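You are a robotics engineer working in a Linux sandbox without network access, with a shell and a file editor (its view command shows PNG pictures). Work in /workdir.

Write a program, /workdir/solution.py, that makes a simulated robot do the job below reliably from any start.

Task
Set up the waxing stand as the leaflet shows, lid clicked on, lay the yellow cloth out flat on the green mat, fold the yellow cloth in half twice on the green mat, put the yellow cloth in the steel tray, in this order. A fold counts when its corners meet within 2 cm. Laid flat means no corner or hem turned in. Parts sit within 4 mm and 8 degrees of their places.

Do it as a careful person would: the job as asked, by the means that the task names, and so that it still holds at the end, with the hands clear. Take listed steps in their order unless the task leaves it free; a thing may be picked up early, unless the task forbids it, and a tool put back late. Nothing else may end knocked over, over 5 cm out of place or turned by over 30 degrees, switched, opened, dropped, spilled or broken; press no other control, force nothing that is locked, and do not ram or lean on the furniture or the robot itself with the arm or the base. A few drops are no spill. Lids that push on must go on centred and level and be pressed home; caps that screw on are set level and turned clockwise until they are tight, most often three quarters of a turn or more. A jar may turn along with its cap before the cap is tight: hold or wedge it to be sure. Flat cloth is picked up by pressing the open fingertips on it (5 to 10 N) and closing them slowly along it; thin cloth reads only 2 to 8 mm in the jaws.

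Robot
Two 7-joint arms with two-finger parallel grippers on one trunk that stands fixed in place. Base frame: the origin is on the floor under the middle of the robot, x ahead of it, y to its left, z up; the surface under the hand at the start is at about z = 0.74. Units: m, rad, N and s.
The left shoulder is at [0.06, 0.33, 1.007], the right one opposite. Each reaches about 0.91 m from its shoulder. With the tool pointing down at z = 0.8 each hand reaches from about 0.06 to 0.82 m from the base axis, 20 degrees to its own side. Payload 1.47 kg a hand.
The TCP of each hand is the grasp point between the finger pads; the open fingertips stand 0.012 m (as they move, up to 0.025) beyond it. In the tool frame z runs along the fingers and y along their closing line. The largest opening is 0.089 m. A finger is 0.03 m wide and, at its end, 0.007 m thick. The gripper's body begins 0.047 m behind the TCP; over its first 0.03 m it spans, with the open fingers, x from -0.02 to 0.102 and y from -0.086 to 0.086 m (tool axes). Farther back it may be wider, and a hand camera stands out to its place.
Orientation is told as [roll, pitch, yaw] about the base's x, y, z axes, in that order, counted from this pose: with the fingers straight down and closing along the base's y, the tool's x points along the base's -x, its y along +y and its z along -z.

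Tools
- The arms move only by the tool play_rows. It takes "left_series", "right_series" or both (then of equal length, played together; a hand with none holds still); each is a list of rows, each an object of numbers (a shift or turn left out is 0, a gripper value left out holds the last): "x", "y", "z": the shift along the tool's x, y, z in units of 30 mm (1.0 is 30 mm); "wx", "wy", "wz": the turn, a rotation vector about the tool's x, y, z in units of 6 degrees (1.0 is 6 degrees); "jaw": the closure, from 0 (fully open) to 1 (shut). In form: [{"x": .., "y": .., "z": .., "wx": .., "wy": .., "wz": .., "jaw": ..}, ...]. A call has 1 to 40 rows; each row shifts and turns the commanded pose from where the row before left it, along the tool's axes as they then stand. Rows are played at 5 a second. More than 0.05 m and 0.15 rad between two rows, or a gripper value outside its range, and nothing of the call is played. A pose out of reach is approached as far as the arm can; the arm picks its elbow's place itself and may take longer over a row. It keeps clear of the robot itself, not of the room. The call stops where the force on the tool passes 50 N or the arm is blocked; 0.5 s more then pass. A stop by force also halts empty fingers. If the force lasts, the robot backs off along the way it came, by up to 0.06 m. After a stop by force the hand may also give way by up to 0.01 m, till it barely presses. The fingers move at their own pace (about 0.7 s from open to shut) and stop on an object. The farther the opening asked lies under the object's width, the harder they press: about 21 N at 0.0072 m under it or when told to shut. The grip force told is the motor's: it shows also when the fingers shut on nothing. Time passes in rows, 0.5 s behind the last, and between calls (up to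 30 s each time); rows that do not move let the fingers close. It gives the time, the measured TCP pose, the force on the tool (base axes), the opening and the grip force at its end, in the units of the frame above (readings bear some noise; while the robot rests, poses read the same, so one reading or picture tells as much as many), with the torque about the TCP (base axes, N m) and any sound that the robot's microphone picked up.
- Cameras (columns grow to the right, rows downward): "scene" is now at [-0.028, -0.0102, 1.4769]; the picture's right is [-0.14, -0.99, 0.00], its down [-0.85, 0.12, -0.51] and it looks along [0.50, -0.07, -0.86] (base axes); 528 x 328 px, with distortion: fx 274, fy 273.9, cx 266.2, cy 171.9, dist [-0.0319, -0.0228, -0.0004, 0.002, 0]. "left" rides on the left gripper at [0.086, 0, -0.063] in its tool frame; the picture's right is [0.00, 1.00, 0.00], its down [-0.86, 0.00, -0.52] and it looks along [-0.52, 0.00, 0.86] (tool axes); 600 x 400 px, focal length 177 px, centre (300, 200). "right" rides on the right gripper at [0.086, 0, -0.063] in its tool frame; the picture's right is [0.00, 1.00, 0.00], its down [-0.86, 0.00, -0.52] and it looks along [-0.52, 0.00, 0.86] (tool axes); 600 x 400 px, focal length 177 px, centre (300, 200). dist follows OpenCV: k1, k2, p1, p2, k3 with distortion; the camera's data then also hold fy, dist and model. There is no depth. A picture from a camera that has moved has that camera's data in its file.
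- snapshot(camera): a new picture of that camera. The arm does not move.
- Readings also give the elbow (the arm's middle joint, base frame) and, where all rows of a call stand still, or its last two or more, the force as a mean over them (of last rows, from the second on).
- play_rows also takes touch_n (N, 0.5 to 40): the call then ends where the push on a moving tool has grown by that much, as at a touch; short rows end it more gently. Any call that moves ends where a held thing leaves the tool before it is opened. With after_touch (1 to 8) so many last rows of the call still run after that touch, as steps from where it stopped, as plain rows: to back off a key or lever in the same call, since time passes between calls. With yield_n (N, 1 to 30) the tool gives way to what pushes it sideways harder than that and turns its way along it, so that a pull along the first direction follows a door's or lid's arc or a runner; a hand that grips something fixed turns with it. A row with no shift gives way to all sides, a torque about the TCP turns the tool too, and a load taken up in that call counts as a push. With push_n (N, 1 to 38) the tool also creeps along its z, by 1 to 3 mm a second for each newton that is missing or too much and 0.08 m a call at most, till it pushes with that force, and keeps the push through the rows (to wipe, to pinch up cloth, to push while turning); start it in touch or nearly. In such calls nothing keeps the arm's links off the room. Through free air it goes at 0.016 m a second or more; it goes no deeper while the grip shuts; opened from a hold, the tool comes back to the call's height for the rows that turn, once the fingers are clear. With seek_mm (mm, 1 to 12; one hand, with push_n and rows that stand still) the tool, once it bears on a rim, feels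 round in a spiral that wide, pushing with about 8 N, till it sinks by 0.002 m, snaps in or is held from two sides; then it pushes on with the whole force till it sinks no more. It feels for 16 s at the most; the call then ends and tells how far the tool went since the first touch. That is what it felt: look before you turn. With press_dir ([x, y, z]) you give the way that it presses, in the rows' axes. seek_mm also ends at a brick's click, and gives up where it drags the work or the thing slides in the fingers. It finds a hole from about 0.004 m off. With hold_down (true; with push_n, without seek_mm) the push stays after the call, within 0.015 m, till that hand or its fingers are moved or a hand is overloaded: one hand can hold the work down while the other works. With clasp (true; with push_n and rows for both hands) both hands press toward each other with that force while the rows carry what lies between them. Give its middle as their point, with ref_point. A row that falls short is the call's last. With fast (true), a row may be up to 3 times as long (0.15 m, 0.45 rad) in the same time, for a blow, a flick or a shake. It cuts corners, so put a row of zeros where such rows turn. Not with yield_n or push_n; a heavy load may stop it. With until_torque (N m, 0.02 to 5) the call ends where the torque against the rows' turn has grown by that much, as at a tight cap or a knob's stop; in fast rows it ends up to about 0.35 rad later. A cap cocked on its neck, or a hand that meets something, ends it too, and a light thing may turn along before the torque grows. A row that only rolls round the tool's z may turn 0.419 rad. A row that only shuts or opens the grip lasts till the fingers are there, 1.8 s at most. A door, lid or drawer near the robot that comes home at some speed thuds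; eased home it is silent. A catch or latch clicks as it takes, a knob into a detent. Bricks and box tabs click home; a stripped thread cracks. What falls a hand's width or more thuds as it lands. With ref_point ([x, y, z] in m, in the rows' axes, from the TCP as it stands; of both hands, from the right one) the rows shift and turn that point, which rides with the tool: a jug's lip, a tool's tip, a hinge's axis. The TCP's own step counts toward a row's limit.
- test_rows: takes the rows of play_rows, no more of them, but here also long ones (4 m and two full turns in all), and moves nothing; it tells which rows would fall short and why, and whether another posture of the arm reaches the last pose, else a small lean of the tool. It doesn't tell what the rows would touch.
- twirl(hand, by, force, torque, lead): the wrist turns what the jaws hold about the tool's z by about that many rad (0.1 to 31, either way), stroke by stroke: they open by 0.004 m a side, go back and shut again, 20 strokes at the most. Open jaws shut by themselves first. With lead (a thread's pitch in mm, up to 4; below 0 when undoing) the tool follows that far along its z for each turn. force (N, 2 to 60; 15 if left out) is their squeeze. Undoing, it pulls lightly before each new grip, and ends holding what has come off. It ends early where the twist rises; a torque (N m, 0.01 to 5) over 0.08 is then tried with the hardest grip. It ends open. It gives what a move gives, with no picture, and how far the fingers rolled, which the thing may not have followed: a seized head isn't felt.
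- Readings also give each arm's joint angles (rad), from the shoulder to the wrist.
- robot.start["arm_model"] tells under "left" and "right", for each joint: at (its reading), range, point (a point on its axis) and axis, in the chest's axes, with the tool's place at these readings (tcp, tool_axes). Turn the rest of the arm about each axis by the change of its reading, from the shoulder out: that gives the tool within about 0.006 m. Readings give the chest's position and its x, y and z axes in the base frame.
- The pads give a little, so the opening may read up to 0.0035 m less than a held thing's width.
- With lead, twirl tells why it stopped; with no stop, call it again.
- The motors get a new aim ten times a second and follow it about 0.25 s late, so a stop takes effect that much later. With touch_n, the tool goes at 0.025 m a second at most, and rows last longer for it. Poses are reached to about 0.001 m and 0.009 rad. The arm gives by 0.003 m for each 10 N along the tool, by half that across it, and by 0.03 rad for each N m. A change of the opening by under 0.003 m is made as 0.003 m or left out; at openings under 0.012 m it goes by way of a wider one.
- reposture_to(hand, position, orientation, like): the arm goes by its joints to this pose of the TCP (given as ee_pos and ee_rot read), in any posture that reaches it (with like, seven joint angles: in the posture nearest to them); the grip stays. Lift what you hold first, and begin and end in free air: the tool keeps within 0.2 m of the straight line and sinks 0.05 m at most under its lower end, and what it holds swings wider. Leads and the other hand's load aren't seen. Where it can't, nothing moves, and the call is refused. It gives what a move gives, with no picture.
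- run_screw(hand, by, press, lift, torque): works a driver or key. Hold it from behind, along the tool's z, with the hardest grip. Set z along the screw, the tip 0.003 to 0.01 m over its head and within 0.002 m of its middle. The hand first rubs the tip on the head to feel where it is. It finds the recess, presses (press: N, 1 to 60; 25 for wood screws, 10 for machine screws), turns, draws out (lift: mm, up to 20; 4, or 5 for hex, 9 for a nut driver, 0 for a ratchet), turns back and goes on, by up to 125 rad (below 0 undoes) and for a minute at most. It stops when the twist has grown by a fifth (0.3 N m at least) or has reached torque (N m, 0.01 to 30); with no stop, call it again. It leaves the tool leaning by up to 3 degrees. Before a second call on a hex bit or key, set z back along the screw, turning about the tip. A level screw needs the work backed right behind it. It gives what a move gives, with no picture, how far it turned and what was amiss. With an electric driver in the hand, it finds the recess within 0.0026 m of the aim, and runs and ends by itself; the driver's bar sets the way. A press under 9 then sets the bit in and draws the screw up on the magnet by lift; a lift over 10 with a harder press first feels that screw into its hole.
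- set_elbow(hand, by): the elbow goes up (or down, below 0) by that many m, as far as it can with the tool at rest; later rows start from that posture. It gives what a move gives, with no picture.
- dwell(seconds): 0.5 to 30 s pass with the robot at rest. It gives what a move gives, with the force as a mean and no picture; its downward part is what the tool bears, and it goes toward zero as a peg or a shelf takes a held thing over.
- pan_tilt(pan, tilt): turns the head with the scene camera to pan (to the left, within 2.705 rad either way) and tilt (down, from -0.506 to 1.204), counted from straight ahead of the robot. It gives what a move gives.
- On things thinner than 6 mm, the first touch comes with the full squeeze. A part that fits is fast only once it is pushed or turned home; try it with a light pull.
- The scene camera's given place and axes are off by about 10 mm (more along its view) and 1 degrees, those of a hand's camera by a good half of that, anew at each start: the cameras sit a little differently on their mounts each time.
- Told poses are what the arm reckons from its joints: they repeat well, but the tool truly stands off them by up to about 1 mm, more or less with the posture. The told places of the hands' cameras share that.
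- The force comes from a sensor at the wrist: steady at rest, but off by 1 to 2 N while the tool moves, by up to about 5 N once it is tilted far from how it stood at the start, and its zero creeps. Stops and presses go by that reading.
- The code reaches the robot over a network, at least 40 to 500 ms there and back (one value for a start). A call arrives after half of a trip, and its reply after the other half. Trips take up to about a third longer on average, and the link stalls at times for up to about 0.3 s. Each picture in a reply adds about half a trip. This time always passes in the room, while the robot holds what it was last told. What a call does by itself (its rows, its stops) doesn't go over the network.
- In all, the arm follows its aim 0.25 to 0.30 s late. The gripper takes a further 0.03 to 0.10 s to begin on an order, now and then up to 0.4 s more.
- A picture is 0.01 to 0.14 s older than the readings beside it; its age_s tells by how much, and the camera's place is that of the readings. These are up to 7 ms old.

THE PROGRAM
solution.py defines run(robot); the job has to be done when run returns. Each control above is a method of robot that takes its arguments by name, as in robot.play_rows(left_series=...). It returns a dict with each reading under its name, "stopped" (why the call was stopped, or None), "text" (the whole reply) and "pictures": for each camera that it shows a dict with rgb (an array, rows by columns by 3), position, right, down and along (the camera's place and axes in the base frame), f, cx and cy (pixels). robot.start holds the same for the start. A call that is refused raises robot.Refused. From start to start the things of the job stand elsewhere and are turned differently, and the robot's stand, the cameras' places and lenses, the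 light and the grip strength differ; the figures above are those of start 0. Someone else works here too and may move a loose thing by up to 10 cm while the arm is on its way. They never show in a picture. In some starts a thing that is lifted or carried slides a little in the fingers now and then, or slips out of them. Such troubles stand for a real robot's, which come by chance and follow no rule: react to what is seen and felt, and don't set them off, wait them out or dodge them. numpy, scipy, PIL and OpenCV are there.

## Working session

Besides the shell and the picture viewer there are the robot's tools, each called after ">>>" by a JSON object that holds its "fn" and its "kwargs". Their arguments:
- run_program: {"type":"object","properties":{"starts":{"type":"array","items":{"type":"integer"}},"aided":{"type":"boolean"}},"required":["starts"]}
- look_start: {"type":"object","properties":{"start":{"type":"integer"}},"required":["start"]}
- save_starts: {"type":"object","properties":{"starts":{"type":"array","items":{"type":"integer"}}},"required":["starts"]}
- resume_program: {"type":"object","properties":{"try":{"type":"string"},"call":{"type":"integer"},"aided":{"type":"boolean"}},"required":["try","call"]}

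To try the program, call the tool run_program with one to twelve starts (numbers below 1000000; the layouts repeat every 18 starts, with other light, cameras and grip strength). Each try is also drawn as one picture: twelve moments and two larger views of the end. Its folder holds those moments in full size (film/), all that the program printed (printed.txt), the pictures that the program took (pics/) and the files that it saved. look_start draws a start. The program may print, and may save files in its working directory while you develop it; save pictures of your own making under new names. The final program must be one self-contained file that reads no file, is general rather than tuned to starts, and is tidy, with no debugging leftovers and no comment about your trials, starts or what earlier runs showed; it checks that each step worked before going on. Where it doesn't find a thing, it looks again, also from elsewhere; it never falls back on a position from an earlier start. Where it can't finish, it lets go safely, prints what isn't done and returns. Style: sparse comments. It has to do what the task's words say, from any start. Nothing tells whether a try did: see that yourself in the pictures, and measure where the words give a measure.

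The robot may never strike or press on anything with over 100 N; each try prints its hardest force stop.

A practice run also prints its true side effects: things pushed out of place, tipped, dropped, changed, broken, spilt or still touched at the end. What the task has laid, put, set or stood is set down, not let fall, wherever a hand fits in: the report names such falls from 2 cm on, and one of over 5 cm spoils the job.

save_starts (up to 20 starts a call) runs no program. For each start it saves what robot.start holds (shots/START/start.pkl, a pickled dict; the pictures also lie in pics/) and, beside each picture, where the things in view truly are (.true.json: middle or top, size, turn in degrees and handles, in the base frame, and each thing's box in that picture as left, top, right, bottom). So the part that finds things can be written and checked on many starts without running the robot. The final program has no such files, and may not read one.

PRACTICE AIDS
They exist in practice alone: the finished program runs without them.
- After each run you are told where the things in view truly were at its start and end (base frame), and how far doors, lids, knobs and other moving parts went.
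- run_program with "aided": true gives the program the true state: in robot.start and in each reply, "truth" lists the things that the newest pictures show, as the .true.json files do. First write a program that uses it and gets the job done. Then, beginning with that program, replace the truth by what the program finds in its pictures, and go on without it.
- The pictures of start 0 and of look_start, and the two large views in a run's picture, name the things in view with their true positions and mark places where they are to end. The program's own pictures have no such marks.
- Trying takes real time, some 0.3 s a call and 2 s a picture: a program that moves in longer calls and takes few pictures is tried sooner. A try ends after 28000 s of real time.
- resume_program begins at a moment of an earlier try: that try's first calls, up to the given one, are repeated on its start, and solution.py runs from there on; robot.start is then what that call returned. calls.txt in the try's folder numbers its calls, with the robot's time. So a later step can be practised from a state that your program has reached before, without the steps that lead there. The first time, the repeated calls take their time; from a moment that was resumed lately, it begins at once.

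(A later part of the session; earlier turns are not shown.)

```bash
cd /workdir; cat dev/site.py dev/stand.py
```

```text
MAT = Shape(rectangle(MAT_SIDE, MAT_SIDE), MAT_TOP, 'green', 0.15, cell=0.007, yaws=(-0.8, 0.8))
PLATE = Shape(rectangle(0.25, 0.1), 0.748, 'bright', 0.3, cell=0.004)
LEAFLET = Shape(rectangle(0.03, 0.42), 0.745, 'bright', 0.4, cell=0.005, sides=(1, 2, 3), yaws=(-0.7, 0.7))
TRAY = Shape(rectangle(0.218, 0.218), 0.765, 'pale', 0.11, cell=0.003, yaws=(-np.pi / 4, np.pi / 4))
TRAY.cues = [('pale', (-0.5, 1, -0.5))]
CAMERA = np.array([0.086, 0, -0.063])
PARK = {h: Pose([0.34, 0.42 * s, 1.06], 2.6 * s) for h, s in SIDE.items()}


def prism(outline, place, low, high):
    points = along_outline(outline, 0.008)[0]
    heights = np.linspace(low, high, int((high - low) / 0.012) + 2)
    return placed(np.concatenate([level(points, z) for z in heights]), place)


def strain(hand, pose):
    """What a pose costs the arm; infinite out of reach."""
    span = stretch(hand, pose)
    if not 0.135 < span < ARM_SPAN or wrist_room(hand, pose.p, pose.yaw) < 0.12:
        return np.inf
    return 40 * max(0, 0.19 - span) + 20 * max(0, span - 0.6) + 2.5 * np.linalg.norm(pose.lean)


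def own_yaw(hand, p, yaw):
    """The same yaw, counted as the hand's last joint can take it."""
    middle = azimuth(hand, p) + SIDE[hand] * np.pi
    return middle + wrap(yaw - middle)


def drawn_in(hand, pose):
    while stretch(hand, pose) > ARM_SPAN:
        pose = pose.shifted(at(-0.005 * heading(azimuth(hand, pose.p)), 0))
    return pose


class Site:
    """What is known of the table, and moves that keep clear of it."""

    def __init__(self, body):
        self.body = body
        self.mounts = {}
        self.obstacles = {}
        self.mat = self.leaflet = None

    def cloud(self, but=()):
        return np.concatenate([[[0, 0, 0]]] + [c for name, c in self.obstacles.items() if name not in but])

    def room(self, pose, width, cloud):
        corners = np.concatenate([box_corners(box) for box in hand_boxes(width)[[1, 2, 4, 5, 6, 7, 8]]])
        near = cloud[np.linalg.norm(cloud - pose.p + 0.1 * pose.R[:, 2], axis=1) < 0.25]
        above = np.min(corners @ pose.R[2]) + pose.p[2] - TABLE
        return min(above, clearance(pose, width, near)) if len(near) else above

    def other_hand(self, hand):
        other = HANDS[hand == 'left']
        pose = self.body.aim[other]
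        wrist = pose.p - 0.27 * pose.R[:, 2]
        arm = np.linspace(wrist, self.body.state[other + '_elbow'], 8)[:, None] + 0.06 * np.r_[np.eye(3), -np.eye(3)]
        return np.r_[hand_points(pose, self.body.width(other)), arm.reshape(-1, 3)]

    def route(self, hand, goal, floor, width, but=()):
        """The lowest clear way up, across and down."""
        here, cloud = self.body.aim[hand], np.r_[self.cloud(but), self.other_hand(hand)]
        options = []
        for rise in np.arange(0, 0.2, 0.03):
            a, b = (drawn_in(hand, p.raised(max(p.p[2], floor + rise))) for p in (here, goal))
            for share in (0.5, 0.0, 1.0):
                middle = a.toward(b, share)
                middle = drawn_in(hand, Pose((a.p + b.p) / 2, middle.yaw, middle.lean))
                poses = [p.toward(q, t) for p, q in ((a, middle), (middle, b)) for t in np.linspace(0, 1, 7)]
                room = min(self.room(p, width, cloud) for p in poses)
                sound = all(stretch(hand, p) > 0.135 and wrist_room(hand, p.p, p.yaw) > 0 for p in poses)
                options.append((min(room, 0.02) - (not sound), -len(options), [a, middle, b, goal]))
                if options[-1][0] >= 0.02:
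                    return options[-1][2]
        return max(options)[2]

    def tuck(self, hand):
        elbow = np.array(self.body.state[hand + '_elbow'])[:2] - SHOULDER[hand][:2]
        if abs(elbow @ heading(azimuth(hand, self.body.aim[hand].p) + np.pi / 2)) > 0.07:
            self.body.call('set_elbow', hand=hand, by=0.2)

    def travel(self, hand, goal, floor=0.86, jaw=None, but=(), **options):
        body = self.body
        width = body.width(hand) if jaw is None else max(body.width(hand), OPENING * (1 - jaw))
        self.tuck(hand)
        arrived = body.go(hand, *self.route(hand, goal, floor, width, but), jaw=jaw, rest=2, **options)
        self.tuck(hand)
        return arrived

    def park(self, *hands):
        for hand in hands:
            self.travel(hand, PARK[hand], floor=0.95)

    def look(self, camera):
        view = View(self.body.call('snapshot', camera=camera)['pictures'][camera], self.mounts.get(camera, np.zeros(6)))
        if camera in HANDS:
            pose = self.body.pose(camera)
            for box in [*hand_boxes(self.body.width(camera))[:6], np.array([(-0.03, -0.056, -0.056), (0.032, 0.056, -0.045)])]:
                view.hide(box_corners(box) @ pose.R.T + pose.p)
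        return view

    def viewpoint(self, hand, point, yaw=None, lean=None, behind=0.0):
        """A pose that brings the hand's camera to the point or as near to it as may be."""
        cloud, way = np.r_[self.cloud(), self.other_hand(hand)], heading(azimuth(hand, point))
        wish = self.body.aim[hand].yaw if yaw is None else own_yaw(hand, point, yaw)
        options = []
        for turn in np.arange(-3, 3.1, 0.25):
            for tilt in [0 * way, 0.2 * way, 0.4 * way] if lean is None else [lean]:
                for back in (0, 0.02, 0.05, 0.1, 0.15, 0.2, 0.3, -0.05, -0.1):
                    pose = Pose(point, wish + turn, tilt)
                    pose = pose.shifted(at(-back * way, 0) - pose.R @ (CAMERA - [behind, 0, 0]))
                    cost = strain(hand, pose) + 25 * abs(back) + abs(turn) * (0.3 if yaw is None else 4)
                    options.append((cost, len(options), pose))
        for cost, _, pose in sorted(options):
            if np.isfinite(cost) and self.room(pose, OPENING, cloud) > 0.02:
                return pose
        raise Trouble('found no place to look from')

    def look_from(self, hand, point, yaw=None, lean=None, jaw=None, behind=0.0):
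        self.travel(hand, self.viewpoint(hand, point, yaw, lean, behind), jaw=jaw)
        return self.look(hand)

    def find_mat(self):
        self.body.follow({h: [self.body.aim[h].raised(max(1.03, self.body.aim[h].p[2]))] for h in HANDS}, jaw=1)
        self.park(*HANDS)
        for head in (None, (0, 1.0), (0.4, 0.9), (-0.4, 0.9), (0, 0.7)):
            if head:
                self.body.call('pan_tilt', pan=head[0], tilt=head[1])
            view = self.look('scene')
            for place in MAT.search([view], (0.25, -0.5), (0.85, 0.5)):
                self.mat, share = MAT.fit([view], place)
                if share > 0.4:
                    return
        raise Trouble('the green mat is not to be seen')

    def calibrate(self, camera, views):
        """Finds how a camera really sits, from the mat's edges in its pictures."""
        x = np.r_[np.zeros(6), self.mat]
        doubt = np.r_[[0.02] * 3, [0.01] * 3, [0.02, 0.02, 0.05] if camera in HANDS else [1e-5] * 3]

        def misfit(y, seen):
            for view in views:
                view.set_mount(y[:6])
            return np.r_[MAT.misfit(views, seen, y[6:]), (y - np.r_[np.zeros(6), self.mat]) / doubt]

        for reach in (25, 8, 3, 2):
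            seen = [MAT.sightings(view, x[6:], reach, all_sides=True) for view in views]
            x = least_squares(misfit, x, loss='cauchy', f_scale=reach / 6, x_scale=doubt, args=(seen,)).x
            off = misfit(x, seen)[:-9]
        if np.sum(np.abs(off) < 1) < 100 * len(views):
            return False
        self.mounts[camera], self.mat = x[:6], x[6:]
        return True

    def study_mat(self, hand):
        side, views = SIDE[hand], []
        for attempt in range(2):
            for ahead, aside, height, yaw, lean in ((0.05, 0.2, 0.28, 3.1, 0), (0.05, -0.05, 0.2, 3.1, 0),
                                                    (-0.1, -0.1, 0.25, 1.6, 0), (0.0, -0.05, 0.25, 1.6, 0.4),
                                                    (-0.1, 0.1, 0.3, 0.3, 0)):
                point = at(self.mat[:2] + [ahead, side * aside], TABLE + height + 0.03 * attempt)
                views.append(self.look_from(hand, point, side * yaw, np.array([0, -side * lean]), jaw=1))
            if self.calibrate(hand, views):
                return views
        raise Trouble(f'the {hand} camera does not show the mat clearly')

    def note_leaflet(self, views):
        for place in LEAFLET.search(views, self.mat[:2] + [0.1, -0.3], self.mat[:2] + [0.45, 0.7]):
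            across, up = np.meshgrid(np.linspace(-0.22, 0.22, 23), np.linspace(0, 1, 18))
            sheet = np.stack([0.193 * up - 0.018, across, TABLE + 0.268 * up], -1).reshape(-1, 3)
            self.leaflet, self.obstacles['leaflet'] = place, placed(sheet, place)

    def behind_leaflet(self, xy):
        if self.leaflet is None:
            return np.zeros(xy.shape[:-1], bool)
        ahead, aside = np.moveaxis(turned(xy - self.leaflet[:2], -self.leaflet[2]), -1, 0)
        return (ahead > -0.02) & (np.abs(aside) < 0.21 + 0.2 * ahead)


PLATE_TOP = 0.748
RING, SLOTS = -0.085, (0.005, 0.095)


class Part:
    """A part of the stand. Each grip is the turn of the hand against the part, the width and a cost."""

    def __init__(self, name, shape, height, grips, finger_floor, seat, foot, entry):
        self.name, self.shape, self.height, self.grips = name, shape, height, grips
        self.finger_floor, self.seat, self.foot, self.entry = finger_floor, seat, foot, entry
        self.seated = shape.lifted(foot - TABLE)

    def cloud(self, place, foot=TABLE):
        top = min(self.height, self.shape.points[:, 2].max() - TABLE + 0.003)
        return np.r_[prism(self.shape.outline, place, foot, foot + top),
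                     prism(circle(0.009, 8), place, foot + top, foot + self.height)]


def all_round(width):
    return [(turn, width, 0) for turn in np.arange(24) * np.pi / 12]


REST = Shape(rectangle(0.016, 0.07), 0.788, 'blue', 0.2, solid_from=0.743)
REST.points[:, 2] = np.interp(np.abs(REST.points[:, 1]), [0.0215, 0.022, 0.027], [0.78, 0.789, 0.794])
REST_GRIPS = [(np.pi / 2, 0.016, 0), (-np.pi / 2, 0.016, 0), (0, 0.07, 1.5), (np.pi, 0.07, 1.5)]
POT = Part('pot', Shape(circle(0.0237), 0.798, 'red', 0.25, rim=True), 0.058, all_round(0.05), 0.026,
           RING, PLATE_TOP, 0.03)
LID = Part('lid', Shape(circle(0.028), 0.756, 'red', 0.3, solid_from=0.742), 0.016, all_round(0.056), 0.0025,
           RING, 0.798, 0.02)
DAUBER = Part('dauber', Shape(circle(0.0205), 0.78, 'orange', 0.15), 0.074, all_round(0.018), 0.045, RING, 0.774, 0.05)
RESTS = [Part(name, REST, 0.054, REST_GRIPS, 0.017, slot, PLATE_TOP, 0.024)
         for name, slot in zip(('first rest', 'second rest'), SLOTS)]
BILLET = Part('billet', Shape(rectangle(0.14, 0.04), 0.764, 'bright', 0.4, cell=0.003), 0.024,
              [(0, 0.04, 0), (np.pi, 0.04, 0)], 0.003, np.mean(SLOTS), 0.788, 0.024)
BILLET.seated = Shape(BILLET.shape.outline, 0.812, 'warm', 0.04, cell=0.003)
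PARTS = [POT, LID, DAUBER, *RESTS, BILLET]


class Stand:
    """Sets up the waxing stand with the left hand."""
    hand = 'left'

    def __init__(self, site):
        self.site, self.body = site, site.body
        self.plate = None
        self.loose = {}
        self.pot_offset = np.zeros(3)
        self.left = list(PARTS)

    def overview(self, attempt=0):
        site = self.site
        spots = ([(0.12, 0.22, 1.6, 0), (0.12, 0.42, 3.1, 0.35), (-0.03, 0.38, 0.6, 0)],
                 [(0.1, 0.05, 1.0, 0), (0.18, 0.3, 3.1, 0.45), (0.05, 0.5, 4.6, 0)])[attempt % 2]
        return [site.look_from(self.hand, at(site.mat[:2] + (x, y), TABLE + 0.31), yaw, np.array([lean, 0]), jaw=1)
                for x, y, yaw, lean in spots]

    def area(self):
        return self.site.mat[:2] + [-0.2, -0.15], self.site.mat[:2] + [0.36, 0.7]

    def find_parts(self, views):
        self.loose.clear()
        for shape in dict.fromkeys(part.shape for part in reversed(self.left)):
            parts = [part for part in self.left if part.shape is shape]
            for part, place in zip(parts, shape.search(views, *self.area(), len(parts), self.taken_up)):
                self.note(part, shape.fit(views, place, (3, 2))[0])

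    def taken_up(self, xy):
        """Where no further part can be standing."""
        taken = self.site.behind_leaflet(xy)
        for place, half in [(self.plate, (0.125, 0.05))] + [
                (self.loose[p.name], p.shape.outline.max(0) + 0.005) for p in self.left if p.name in self.loose]:
            taken |= np.all(np.abs(turned(xy - place[:2], -place[2])) < half, -1)
        return taken

    def note(self, part, place):
        self.loose[part.name] = place
        self.site.obstacles[part.name] = part.cloud(place)

    def find_plate(self, views):
        site = self.site
        for place in PLATE.search(views, *self.area()):
            views = [site.look_from(self.hand, at(placed([[along, 0.0]], place)[0], TABLE + 0.21), place[2] + np.pi / 2)
                     for along in (-0.06, 0.06)]
            place, share = PLATE.fit(views, place)
            if share > 0.5:
                self.plate = min((place + [0, 0, turn] for turn in (0, np.pi)), key=lambda p: -self.slot_marks(views, p))
                site.obstacles['plate'] = np.r_[
                    prism(circle(0.032), self.seat(RING), PLATE_TOP, 0.77),
                    np.concatenate([prism(rectangle(0.028, 0.084), self.seat(s), PLATE_TOP, 0.762) for s in SLOTS])]
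                return True
        return False

    @staticmethod
    def slot_marks(views, place):
        """How much straight edge there is where the outer slot would be with the plate lying this way round."""
        across = np.arange(-0.018, 0.0181, 0.001) + SLOTS[1]
        grid = np.stack(np.meshgrid(across, np.linspace(-0.03, 0.03, 25), [0.758]), -1)[:, :, 0]
        total = 0
        for view in views:
            px = view.project(placed(grid, place))
            if view.shows(px).all():
                total += np.abs(np.median(np.diff(sample(view.tone('bright'), px), axis=1), axis=0)).sum()
        return total

    def seat(self, along):
        return np.r_[placed([[along, 0.0]], self.plate)[0], self.plate[2]]

    def target(self, part):
        return self.seat(part.seat) + {LID: 1, DAUBER: 0.5}.get(part, 0) * self.pot_offset

    def survey(self, mat_views):
        site = self.site
        for attempt in range(3):
            views = self.overview(attempt)
            site.calibrate(self.hand, mat_views + views)
            if site.leaflet is None:
                site.note_leaflet(views + mat_views[-1:])
            if self.plate is not None or self.find_plate(views):
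                self.find_parts(views)
                if len(self.loose) == len(self.left):
                    return
        if self.plate is None:
            raise Trouble('the base plate is not to be seen')

    def inspect(self, shape, place, within):
        """Finds an outline from straight above, near the given place."""
        long = shape.radius > 0.05
        yaw = place[2] + np.pi / 2 if long else None
        if long and np.cos(yaw - azimuth(self.hand, place)) > 0:
            yaw += np.pi
        for _ in range(3):
            view = self.site.look_from(self.hand, at(place, shape.z + (0.2 if long else 0.16)), yaw, jaw=0)
            found = shape.near([view], place, within)
            if found is None or np.linalg.norm(found[:2] - place[:2]) < 0.008:
                break
            place = found
        return found

    def locate(self, part):
        for attempt in range(4):
            place = self.inspect(part.shape, self.loose[part.name], 0.02) if part.name in self.loose else None
            if place is not None:
                self.note(part, place)
                return place
            self.find_parts(self.overview(attempt))
        raise Trouble(f'the {part.name} is not to be found')

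    def holds(self, part, place, foot, turns, width, lean):
        """Poses of the hand that hold the part at this place."""
        depth, drop = min(0.012, part.height / 2), 0.015 * abs(np.sin(lean))
        for turn in turns:
            yaw = own_yaw(self.hand, place, place[2] + turn)
            pose = Pose(at(place, foot + part.finger_floor + depth * np.cos(lean) + drop), yaw, lean * heading(yaw))
            yield pose.shifted((depth - fingertip(width)) * pose.R[:, 2])

    def cost(self, pose, width, cloud, lift):
        cost = max(strain(self.hand, pose), strain(self.hand, pose.shifted(lift * UP)))
        if np.isfinite(cost):
            room = min(self.site.room(pose.shifted(z * UP), width, cloud) for z in (0, lift / 2))
            cost += 300 * max(0, 0.012 - room) + 50 * (room < 0.001)
        return cost + 0.15 * abs(pose.yaw - self.body.aim[self.hand].yaw)

    def plan(self, part, place, foot):
        """The best pair of poses for taking the part and for setting it in."""
        cloud, seat = self.site.cloud(but=[part.name]), self.target(part)
        around = self.site.cloud(but=[part.name, 'plate'] + [p.name for p in PARTS if p.seat == part.seat])
        best = (np.inf,)
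        for lean in sorted(np.arange(-0.9, 0.91, 0.075), key=abs):
            if 5 * abs(lean) > best[0]:
                break
            for width in {grip[1] for grip in part.grips}:
                turns, _, extra = zip(*(grip for grip in part.grips if grip[1] == width))
                gap = min(OPENING, width + 0.022)
                take = min((self.cost(p, gap, cloud, part.height), i, p)
                           for i, p in enumerate(self.holds(part, place, foot, turns, width, lean)))
                if take[0] < best[0]:
                    put = min((self.cost(p, width + 0.012, around, 0.04), i, p)
                              for i, p in enumerate(self.holds(part, seat, part.foot, turns, width, lean)))
                    best = min(best, (take[0] + put[0] + extra[0], width, gap, take[2], put[2]), key=lambda b: b[0])
        if not np.isfinite(best[0]):
            raise Trouble(f'the {part.name} is out of reach')
        return best[1:]

    def take(self, part, shape, place, foot):
        """Grips the part if it is still at its place; gives its width and the poses here and at its seat."""
        body, site, hand = self.body, self.site, self.hand
        width, gap, take, put = self.plan(part, place, foot)
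        above = take.shifted((part.height - part.finger_floor + 0.012) * UP)
        if not site.travel(hand, above, floor=0.85, jaw=jaw_for(gap), but=[part.name]):
            return None
        now = shape.near([site.look(hand)], place, 0.006)
        log('check', part.name, now is not None and (now - place).round(4), 'lean', take.lean.round(2), 'w', width)
        if now is None or np.linalg.norm(now[:2] - place[:2]) > 0.0045:
            return None
        if self.lower(take, 6, step=0.01) < 0.002:
            body.grip([hand], np.linspace(jaw_for(gap), jaw_for(width - 0.01), 5))
            body.grip([hand], [1])
            if self.holding(width):
                return width, take, put
            body.grip([hand], [jaw_for(gap)] * 3)
        body.go(hand, above)
        return None

    def lower(self, goal, force, step=0.004):
        """Goes down until the hand bears on something, twice to be sure; gives its height over the goal."""
        height = np.inf
        for _ in range(4):
            arrived = self.body.go(self.hand, goal, step=step, rest=1, touch_n=force)
            before, height = height, self.body.pose(self.hand).p[2] - goal.p[2]
            if arrived or before - height < 0.002:
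                break
        return height

    def holding(self, width):
        return abs(self.body.width(self.hand) - width + 0.001) < 0.004 and 'left the tool' not in str(self.body.state['stopped'])

    def carry(self, part, width, foot, put):
        site, here = self.site, self.body.aim[self.hand]
        cloud = site.cloud(but=['leaflet'])
        path = np.linspace(here.p[:2], put.p[:2], 20)
        near = np.linalg.norm(cloud[:, None, :2] - path, axis=-1).min(1) < part.shape.radius + 0.03
        floor = cloud[near, 2].max(initial=TABLE) + 0.018 + here.p[2] - foot
        self.body.go(self.hand, here.shifted(0.02 * UP), step=0.01)
        arrived = self.holding(width) and site.travel(self.hand, put.shifted((part.entry + 0.008) * UP), floor, step=0.03)
        return arrived and self.holding(width)

    def set_in(self, part, put):
        """Lowers the held part into its seat; tells whether it went in."""
        body, hand = self.body, self.hand
        height = self.lower(put.shifted(-0.005 * UP), 4) - 0.005
        log('touch', part.name, round(height, 4))
        if height > (0.011 if part is BILLET else 0.007):
            body.grip([hand], [1] * 3, push_n=8, seek_mm=6, press_dir=[float(v) for v in -put.R[2]])
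            height = body.pose(hand).p[2] - put.p[2]
            log('seek', part.name, (body.pose(hand).p - put.p).round(4), body.force(hand))
        return height < (0.016 if part in (POT, DAUBER) else 0.012)

    def press(self, snaps, most):
        """Presses down a millimetre at a time until the lid is heard to snap."""
        start = self.body.aim[self.hand]
        for depth in np.arange(0.001, 0.013, 0.001):
            if self.body.snaps > snaps or self.body.force(self.hand)[2] > most:
                break
            self.body.go(self.hand, start.shifted(-depth * UP), rest=1)

    def press_lid_home(self, place, snaps):
        pose = min((Pose(at(place, LID.seated.z + fingertip(0.036)), own_yaw(self.hand, place, yaw), lean)
                    for yaw in np.arange(12) * np.pi / 6 for lean in [(0, 0)]),
                   key=lambda p: self.cost(p, 0.036, self.site.cloud(but=['pot', 'lid']), 0.03))
        self.site.travel(self.hand, pose.shifted(0.025 * UP), jaw=jaw_for(0.036), but=['pot', 'lid'])
        self.lower(pose.shifted(-0.003 * UP), 4)
        self.press(snaps, 30)
        self.body.go(self.hand, pose.shifted(0.03 * UP), step=0.015)

    def let_go(self, part, width):
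        body, hand = self.body, self.hand
        if body.force(hand)[2] > 3:
            body.go(hand, body.pose(hand))
        body.grip([hand], [jaw_for(width + 0.012)] * 3)
        body.go(hand, body.aim[hand].shifted((part.height - part.finger_floor + 0.02) * UP), step=0.015)

    def put_back(self, part, width, take):
        body, hand = self.body, self.hand
        body.go(hand, body.aim[hand].shifted(0.02 * UP), step=0.01)
        self.site.travel(hand, take.shifted(0.02 * UP), floor=body.aim[hand].p[2] + 0.02, step=0.03)
        self.lower(take.shifted(-0.004 * UP), 4)
        self.let_go(part, width)

    def fit(self, part):
        body, site, hand = self.body, self.site, self.hand
        seat, snaps, misplaced = self.seat(part.seat), body.snaps, None
        for _ in range(7):
            shape, place, foot = misplaced or (part.shape, self.locate(part), TABLE)
            grip = self.take(part, shape, place, foot)
            if grip is None:
                continue
            width, take, put = grip
            truth(self, part, 'taken')
            misplaced = None
            site.obstacles.pop(part.name, None)
            carried = self.carry(part, width, foot, put)
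            truth(self, part, 'carried' if carried else 'LOST')
            if not (carried and self.set_in(part, put)):
                if self.holding(width):
                    self.put_back(part, width, take)
                continue
            if part is LID:
                self.press(snaps, 18)
            self.let_go(part, width)
            site.obstacles[part.name] = part.cloud(seat, part.foot)
            place = self.inspect(part.seated, seat, 0.008 if part is not BILLET else 0.02)
            log('seen', part.name, place is not None and (place - seat).round(4))
            truth(self, part, 'set')
            if place is None:
                self.loose.pop(part.name, None)
            elif part in (DAUBER, BILLET) and np.linalg.norm(place[:2] - self.target(part)[:2]) > 0.0024:
                misplaced = part.seated, place, part.foot
            else:
                for _ in range(2):
                    if part is LID and body.snaps == snaps:
                        self.press_lid_home(place, snaps)
                if part is LID and body.snaps == snaps:
                    raise Trouble('the lid did not click on')
                if part in (POT, LID):
                    self.pot_offset = np.r_[place[:2] - seat[:2], 0]
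                return
        raise Trouble(f'the {part.name} could not be set in')

    def set_up(self):
        while self.left:
            self.fit(self.left[0])
            self.loose.pop(self.left.pop(0).name, None)
```

```bash
cd /workdir; cat dev/vision.py; cat dev/run_stand.py dev/run_x.py; for f in lg.sh st.sh brief.sh sr.py tv.py kite.py pk.py; do echo "--- $f"; cat $f; done
```

```text
TABLE = 0.74
MAT_TOP = 0.743
MAT_SIDE = 0.39


def turned(points, yaw):
    points = np.asarray(points, float)
    R = rotvec([0, 0, yaw])
    return points @ R.T if points.shape[-1] == 3 else points @ R[:2, :2].T


def placed(points, place):
    """Points of a model that stands at place: x, y and yaw."""
    points = turned(points, place[2])
    points[..., :2] += place[:2]
    return points


def level(xy, z):
    xy = np.asarray(xy, float)
    return np.concatenate([xy, np.full(xy.shape[:-1] + (1,), z)], -1)


def rectangle(length, width):
    return np.array([[1, -1], [1, 1], [-1, 1], [-1, -1]]) * [length / 2, width / 2]


def circle(radius, n=24):
    return radius * heading(np.arange(n) * 2 * np.pi / n).T


def along_outline(corners, spacing, margin=0.0):
    """Points on the sides of a polygon, and the way of the side at each."""
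    points, ways = [], []
    for a, b in zip(corners, np.roll(corners, -1, 0)):
        length = np.linalg.norm(b - a)
        n = max(1, int((length - 2 * margin) / spacing))
        for s in margin + (np.arange(n) + 0.5) / n * (length - 2 * margin):
            points.append(a + s * unit(b - a))
            ways.append(unit(b - a))
    return np.array(points), np.array(ways)


def sample(image, px):
    return ndimage.map_coordinates(image, [px[..., 1], px[..., 0]], order=1, mode='nearest')


class View:
    """A picture with its camera; mount is the camera's turn and shift from where it is told to be."""

    def __init__(self, picture, mount=np.zeros(6)):
        self.rgb = np.asarray(picture['rgb'], np.float32)
        self.told = np.array(picture['position']), np.array([picture[k] for k in ('right', 'down', 'along')])
        self.focal = np.array([picture['f'], picture.get('fy', picture['f'])])
        self.centre = np.array([picture['cx'], picture['cy']]) - 0.5
        self.dist = np.array(picture.get('dist', np.zeros(5)), float)
        self.clear = np.ones(self.rgb.shape[:2], np.uint8)
        self.set_mount(mount)

    def set_mount(self, mount):
        position, axes = self.told
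        self.position, self.axes = position + mount[3:] @ axes, rotvec(mount[:3]) @ axes

    def distort(self, u):
        k1, k2, p1, p2, k3 = self.dist
        x, y = u[..., 0], u[..., 1]
        r = np.minimum(x * x + y * y, 2.0)
        scale = 1 + r * (k1 + r * (k2 + r * k3))
        return np.stack([x * scale + 2 * p1 * x * y + p2 * (r + 2 * x * x),
                         y * scale + 2 * p2 * x * y + p1 * (r + 2 * y * y)], -1)

    def project(self, points):
        c = (np.asarray(points) - self.position) @ self.axes.T
        return self.distort(c[..., :2] / np.maximum(c[..., 2:], 1e-3)) * self.focal + self.centre

    def rays(self, px):
        seen = (np.asarray(px, float) - self.centre) / self.focal
        u = seen.copy()
        for _ in range(8 if self.dist.any() else 0):
            u += seen - self.distort(u)
        return level(u, 1.0) @ self.axes

    def on_level(self, px, z):
        rays = self.rays(px)
        return self.position[:2] + rays[..., :2] * (z - self.position[2]) / np.minimum(rays[..., 2:], -1e-3)

    def shows(self, px):
        rows, columns = self.clear.shape
        i = np.rint(np.clip(px, -1, 1e4)).astype(int)
        inside = (i[..., 0] > 0) & (i[..., 0] < columns - 1) & (i[..., 1] > 0) & (i[..., 1] < rows - 1)
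        return inside & (self.clear[np.clip(i[..., 1], 0, rows - 1), np.clip(i[..., 0], 0, columns - 1)] > 0)

    def hide(self, points, margin=3):
        points = points[(points - self.position) @ self.axes[2] > 0.01]
        if len(points):
            hull = cv2.convexHull(np.rint(self.project(points)).astype(np.int32))
            cv2.fillConvexPoly(self.clear, hull, 0)
            cv2.polylines(self.clear, [hull], True, 0, 2 * margin)

    def edges(self, image, points, ways, reach, least=2.5):
        """Where the image falls most steeply across each piece of an outline that runs anticlockwise from above."""
        px = self.project(points)
        way = self.project(points + 0.001 * ways) - px
        normal = way[:, ::-1] * [-1, 1] / np.linalg.norm(way, axis=1, keepdims=True)
        offsets = np.arange(-reach - 1, reach + 1.1, 0.5)
        lines = px[:, None] + offsets[:, None] * normal[:, None]
        fall = -ndimage.gaussian_filter1d(sample(image, lines), 1.6, axis=1, order=1, mode='nearest') * 2
        best = np.clip(fall.argmax(1), 1, len(offsets) - 2)
        a, b, c = (fall[np.arange(len(px)), best + k] for k in (-1, 0, 1))
        shift = offsets[best] + 0.25 * np.clip((a - c) / np.minimum(a - 2 * b + c, -1e-9), -2, 2)
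        found = px + shift[:, None] * normal
        good = (b > least) & (np.abs(shift) < reach) & self.shows(found + 3 * normal) & self.shows(found - 3 * normal)
        return good, found, normal

    def tone(self, name, linear=False):
        """How much each pixel has of a colour. On the log scale shade matters little; the linear keeps edges true."""
        r, g, b = np.moveaxis(self.rgb if linear else np.log(self.rgb + 12), -1, 0)
        return {'bright': lambda: r,
                'dark': lambda: -g,
                'pale': lambda: b,
                'green': lambda: g - r,
                'warm': lambda: r - b,
                'blue': lambda: b - r,
                'red': lambda: r - g - np.abs(g - b),
                'yellow': lambda: np.minimum(r, g) - b,
                'orange': lambda: np.minimum(r - b, 2.5 * (g - b))}[name]()


class Plan:
    """A grid over a part of the table, on which pictures are laid out as seen from straight above."""

    def __init__(self, low, high, cell):
        self.cell = cell
        self.xy = np.stack(np.meshgrid(*(np.arange(a, b, cell) for a, b in zip(low, high)), indexing='ij'), -1)

    def of(self, view, image, z):
        px = view.project(level(self.xy, z)).astype(np.float32)
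        laid = cv2.remap(image, px[..., 0], px[..., 1], cv2.INTER_LINEAR)
        return np.where(view.shows(px), laid, np.nan)


class Shape:
    """The outline of a thing's top, and the colour in which it stands out."""

    def __init__(self, outline, z, tone, least, solid_from=None, cell=0.002, sides=range(4), yaws=None, rim=False):
        self.outline, self.z, self.tone, self.least, self.cell, self.sides = outline, z, tone, least, cell, sides
        self.edge = 'dark' if rim else tone
        self.cues = [(tone, (1, 0, -1))] + [('dark', (0.5, -1, 0.5))] * rim
        self.radius = np.linalg.norm(outline, axis=1).max()
        self.round = len(outline) > 4
        self.yaws = [0.0] if self.round else np.arange(*(yaws or (0, np.pi)), 2 * cell / self.radius)
        self.levels = [z] if solid_from is None else [solid_from, (solid_from + z) / 2, z]
        self.points, self.ways = along_outline(level(outline, z), min(0.005, self.radius / 20), 0 if self.round else 0.002)
        self.outward = self.ways[:, 1::-1] * [1, -1]
        self.side = np.rint(np.arctan2(self.outward[:, 1], self.outward[:, 0]) / (np.pi / 2)).astype(int) % 4

    def lifted(self, rise):
        shape = copy.copy(self)
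        shape.z, shape.points, shape.levels = self.z + rise, self.points + rise * UP, [z + rise for z in self.levels]
        return shape

    def near(self, views, place, within):
        """The outline's place if it is found close to the given one."""
        starts = self.search(views, place[:2] - within - self.cell, place[:2] + within + self.cell)
        for start, least in [(start, 0.55) for start in starts] + [(place, 0.8)]:
            found, share = self.fit(views, start)
            if share > least:
                return found
        return None

    def laid_out(self, views, plan, tone):
        laid = np.array([np.min([plan.of(v, v.tone(tone), z) for z in self.levels], 0) for v in views])
        seen = np.isfinite(laid).sum(0)
        nearest = ndimage.distance_transform_edt(seen == 0, return_distances=False, return_indices=True)
        image = np.nansum(laid, 0) / np.maximum(seen, 1)
        return cv2.GaussianBlur((image[tuple(nearest)] if seen.any() else image).astype(np.float32), (0, 0), 0.7)

    def search(self, views, low, high, count=1, barred=None):
        """The best places of the outline, judged mainly by the contrast at its weakest side."""
        cell, half = self.cell, int(self.radius / self.cell) + 4
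        plan = Plan(np.subtract(low, half * cell), np.add(high, half * cell), cell)
        cues = [(self.laid_out(views, plan, tone), weights) for tone, weights in self.cues]
        best, turn = np.full(plan.xy.shape[:2], -9.0), np.zeros(plan.xy.shape[:2])
        for yaw in self.yaws:
            scores = np.zeros((len(self.sides),) + best.shape)
            for score, side in zip(scores, self.sides):
                for image, weights in cues:
                    kernel = np.zeros((2 * half + 1,) * 2, np.float32)
                    for offset, weight in zip((-1.8, 0, 1.8), weights):
                        points = (self.points[:, :2] + offset * cell * self.outward)[self.side == side]
                        cells = np.rint(turned(points, yaw) / cell).astype(int) + half
                        np.add.at(kernel, tuple(cells.T), weight / len(points))
                    score += cv2.filter2D(image, -1, kernel)
            score = 0.8 * scores.min(0) + 0.2 * scores.mean(0)
            turn[score > best] = yaw
            best = np.maximum(best, score)
        best[np.any((plan.xy < low) | (plan.xy > high), -1)] = -9
        if barred:
            best[barred(plan.xy)] = -9
        found = []
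        while len(found) < count and best.max() > self.least:
            i = np.unravel_index(best.argmax(), best.shape)
            found.append(np.r_[plan.xy[i], turn[i]])
            self.last = best[i]
            best[np.linalg.norm(plan.xy - plan.xy[i], axis=-1) < 0.035] = -9
        return found

    def sightings(self, view, place, reach, all_sides=False):
        """Edge points for the sides that face away from the camera: only they are true outlines."""
        points = placed(self.points, place)
        good, found, normal = view.edges(view.tone(self.edge, linear=True), points, turned(self.ways, place[2]), reach)
        away = np.sum(turned(self.outward, place[2]) * (view.position - points)[:, :2], 1) < 0.004
        away = (away | all_sides) & view.shows(view.project(points))
        good &= away
        return self.points[good], found[good], normal[good], away.sum()

    @staticmethod
    def misfit(views, sightings, place):
        return np.concatenate([np.sum((v.project(placed(points, place)) - found) * normal, 1)
                               for v, (points, found, normal, _) in zip(views, sightings)])

    def fit(self, views, place, reaches=(7, 3, 2)):
        """Refines a place on the edges in the pictures; gives it and the share of the outline that bears it out."""
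        for reach in reaches:
            seen, start = [self.sightings(v, place, reach) for v in views], np.array(place, float)
            result = least_squares(lambda p: np.r_[self.misfit(views, seen, p), (p - start) * [50, 50, 2]], start,
                                   loss='cauchy', f_scale=reach / 4, x_scale=[0.002, 0.002, 0.03])
            place = result.x
        shown = max(sum(s[3] for s in seen), 0.25 * len(self.points))
        return place, np.sum(np.abs(result.fun[:-3]) < 1.5) / shown
def run(robot):
    b=Body(robot);site=Site(b)
    site.find_mat();log('mat',site.mat)
    views=site.study_mat('left');log('mat',site.mat,site.mounts)
    st=Stand(site);st.survey(views);log('mat',site.mat,site.mounts,'leaflet',site.leaflet,'plate',st.plate,st.loose)
    st.set_up()
    site.park('left');site.look('scene')
@guarded
def run(robot):
    b,site,c=resume(robot,'090_start9'); checkpoint(site,'')
    seen=c.survey()
    c.spread(seen)
    seen=c.survey(); stage('spread')
--- lg.sh
#!/bin/bash
# lg.sh rundir [full]
if [ -n "$2" ]; then sed -E 's/d01 12 23 30 02 13//' $1/log.txt | cut -c1-250; else sed -E 's/TRUE +[a-z]* ?\[\[.*\]\]/T/; s/d01 12 23 30 02 13//' $1/log.txt | cut -c1-200; fi
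--- st.sh
#!/bin/bash
cd /workdir; for d in $(ls -d runs/$1_start* | sort -V); do echo "== $d"; grep -E 'STAGE|CRASH|Error|Trouble|Slipped|Refused' $d/log.txt | sed -E 's/STAGE //; s/^ *[0-9.]+ //; s/ xy  z.*//; s/,//g' | cut -c1-170; done
--- brief.sh
#!/bin/bash
cd /workdir; for d in $(ls -d runs/$1_start* | sort -V); do echo "== $d"; grep -E 'STAGE|Trouble:|Error|Slipped:|Refused|short|sides \[[0-9. ]*\]$|lifted|trail | tip |hanging|>>|too close|lengths' $d/log.txt | sed -E 's/STAGE /\n   * /; s/^ *[0-9.]+ //; s/ xy  z.*//; s/,//g; s/tip \[.*\] (True|False) \[/tip \1 [/; s/ room.*//; s/#[0-9]+ (lifted|tip|hanging)/\1/; s/0\.00([0-9])/\1/g' | cut -c1-130 | tr '\n' ';' | sed 's/;   \*/\n   */g'; echo; done
--- sr.py
import sys,glob,cv2,pickle,numpy as np
from mont import mont
from sv import *
# sr.py cols scale run ... ; every survey pair of a (resumed) run, laid flat
def lay(d,fs):
    S=pickle.load(open(d+'/site.pkl','rb')); plan=Plan(S['mat'][:2]-0.22,S['mat'][:2]+0.22,0.001); tot=0;W=0
    for f in fs:
        cam=f.split('_')[-1][:-4]; v=View(pic(f),S['mounts'].get(cam,np.zeros(6)))
        laid=np.stack([plan.of(v,np.ascontiguousarray(v.rgb[...,i]),0.745) for i in (2,1,0)],-1)
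        w=(np.isfinite(laid[...,0])/np.linalg.norm(level(plan.xy,0.745)-v.position,axis=-1)**40)[...,None]
        tot=tot+w*np.nan_to_num(laid);W=W+w
    im=(tot/np.maximum(W,1e-9))[::-1,::-1]
    return np.ascontiguousarray(np.clip(im*220/np.percentile(im,97),0,255).astype(np.uint8))
ims=[];names=[]
for a in sys.argv[3:]:
    r,_,sel=a.partition(':'); d=glob.glob('runs/'+(r.replace('_','_start') if '_' in r else r+'_*'))[0]
    fs=sorted(f for f in glob.glob(d+'/pics/*.png') if not f.split('/')[-1].startswith('000'))
    n=lambda f:int(f.split('/')[-1].split('_')[0])
    pairs=[(f,g) for f,g in zip(fs,fs[1:]) if f.endswith('left.png') and g.endswith('right.png') and n(g)==n(f)+1 and abs(pic(f)['position'][2]-1.02)<0.03 and abs(pic(g)['position'][2]-1.02)<0.03]
    for k in ([int(k) for k in sel.split(',')] if sel else range(len(pairs))):
        if -len(pairs)<=k<len(pairs): ims.append(lay(d,pairs[k])); names.append(f'{r}:{k}')
mont(ims,'v/a.png',int(sys.argv[1]),float(sys.argv[2]),names)
--- tv.py
import sys,glob,cv2,pickle,re,numpy as np
from mont import mont
from sv import *
# tv.py cols scale half word k run... : the picture before the k-th log line that begins with word, laid flat round the logged point
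cols,scale,half,word,k=int(sys.argv[1]),float(sys.argv[2]),float(sys.argv[3]),sys.argv[4],int(sys.argv[5])
ims=[];names=[]
for a in sys.argv[6:]:
  for d in sorted(glob.glob('runs/'+(a.replace('_','_start') if '_' in a else a+'_*')),key=lambda s:int(s.split('start')[1])):
    S=pickle.load(open(d+'/site.pkl','rb'))
    L=[l for l in open(d+'/log.txt') if re.match(r'\s*[\d.]+ #\d+ '+word+' ',l)]
    if len(L)<=k or len(L)<-k: continue
    l=L[k]; call=int(l.split()[1][1:]); xy=np.array([float(v) for v in re.findall(r"\[([^\]]*)\]",l)[int(word=="heap")].split()[:2]])
    calls=[c.split() for c in open(d+'/calls.txt')]; calls=[c for c in calls if c[0].isdigit()]
    total=int(re.findall(r'#(\d+)',open(d+'/log.txt').read())[-1]); 
    off=int(re.search(r'first (\d+)',open(d+'/resumed.txt').read()).group(1)) if glob.glob(d+'/resumed.txt') else 0
    f=flat(d,call+off,1)[0]; cam=f.split('_')[-1][:-4]; v=View(pic(f),S['mounts'].get(cam,np.zeros(6)))
    plan=Plan(xy-half,xy+half,0.0007)
    im=np.nan_to_num(np.stack([plan.of(v,np.ascontiguousarray(v.rgb[...,i]),0.745) for i in (2,1,0)],-1))[::-1,::-1]
    im=np.ascontiguousarray(np.clip(im*220/np.percentile(im,97),0,255).astype(np.uint8))
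    px=lambda p:tuple(int(v) for v in np.rint((xy+half-np.array(p[:2]))/0.0007)[::-1])
    A=open(d+'/log.txt').read().split('\n'); i=A.index(l.rstrip('\n'))
    T=[re.search(r'TRUE.*?(\[\[.*?\]\])',x) for x in A[:i]]; T=[t for t in T if t]
    if T:
        for n,c in enumerate(eval(T[-1].group(1))): cv2.circle(im,px(c),3,(0,0,255),-1); cv2.putText(im,str(n),px(c),0,0.6,(255,255,255),1)
    V=[np.array([float(v) for v in g.replace(","," ").split()]) for g in re.findall(r"\[([^\]]*)\]",l)]
    if word=='tip' and len(V)>=3:
        for s_ in (-1,1):
            c=V[0]+(0.032+s_*0.0235)*V[1]+0.014*V[2]; cv2.line(im,px(c-0.015*V[2]),px(c+0.015*V[2]),(255,0,0),2)
    ims.append(im);names.append(d[5:])
mont(ims,'v/a.png',cols,scale,names)
--- kite.py
import re,glob,sys,numpy as np
np.set_printoptions(linewidth=200)
for d in sorted(sum([glob.glob(f'runs/{r}_start*') for r in sys.argv[1:]],[]),key=lambda s:(s[:8],int(s.split('start')[1]))):
    L=open(d+'/log.txt').read().split('\n'); print(d[5:]); n=0
    T=lambda i: np.array(eval(re.search(r'(\[\[.*?\]\])',L[i+1]).group(1)))
    for i,l in enumerate(L):
        if 'STAGE open' in l: break
        if ' heap ' in l: V=[np.array([float(v) for v in g.replace(","," ").split()]) for g in re.findall(r"\[([^\]]*)\]",l)]; tr=V[0][2]; inw=np.arctan2(V[2][1],V[2][0])
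        if ' trail ' in l:
            y0,y=map(float,l.split()[-2:])
            if not n: first=y0
            n+=1
        try:
            if ' trailed' in l:
                o=T(i); r=((o-o[1])*1000).round().astype(int); print('   trail twist',round(y-(first+np.pi/2-inw)+2*np.pi,2),'c0',r[0],'c2',r[2],'c3',r[3])
            if ' hanging 0.3' in l or (' laid' in l and n>0):
                o=T(i); r=((o-(o[1]+o[3])/2)*1000).round().astype(int); print('     ',l.split()[2],'c0',r[0],'c2',r[2],'c1',r[1])
                if 'laid' in l: n=-99
        except Exception as e: print(e)
--- pk.py
import sys,glob,cv2,re,numpy as np
from mont import mont
from sv import *
ims=[];names=[]
for d in sorted(glob.glob(f'runs/{sys.argv[1]}_start*'),key=lambda s:int(s.split('start')[1])):
    l=[l for l in open(d+'/log.txt') if ' peek ' in l][0]
    f=flat(d,int(l.split()[1][1:]),1)[0]
    im=cv2.imread(f)[:330,190:410].astype(float); ims.append(np.clip(im*220/np.percentile(im,97),0,255).astype(np.uint8)); names.append(d[9:])
mont(ims,'v/a.png',6,1.0,names)
```

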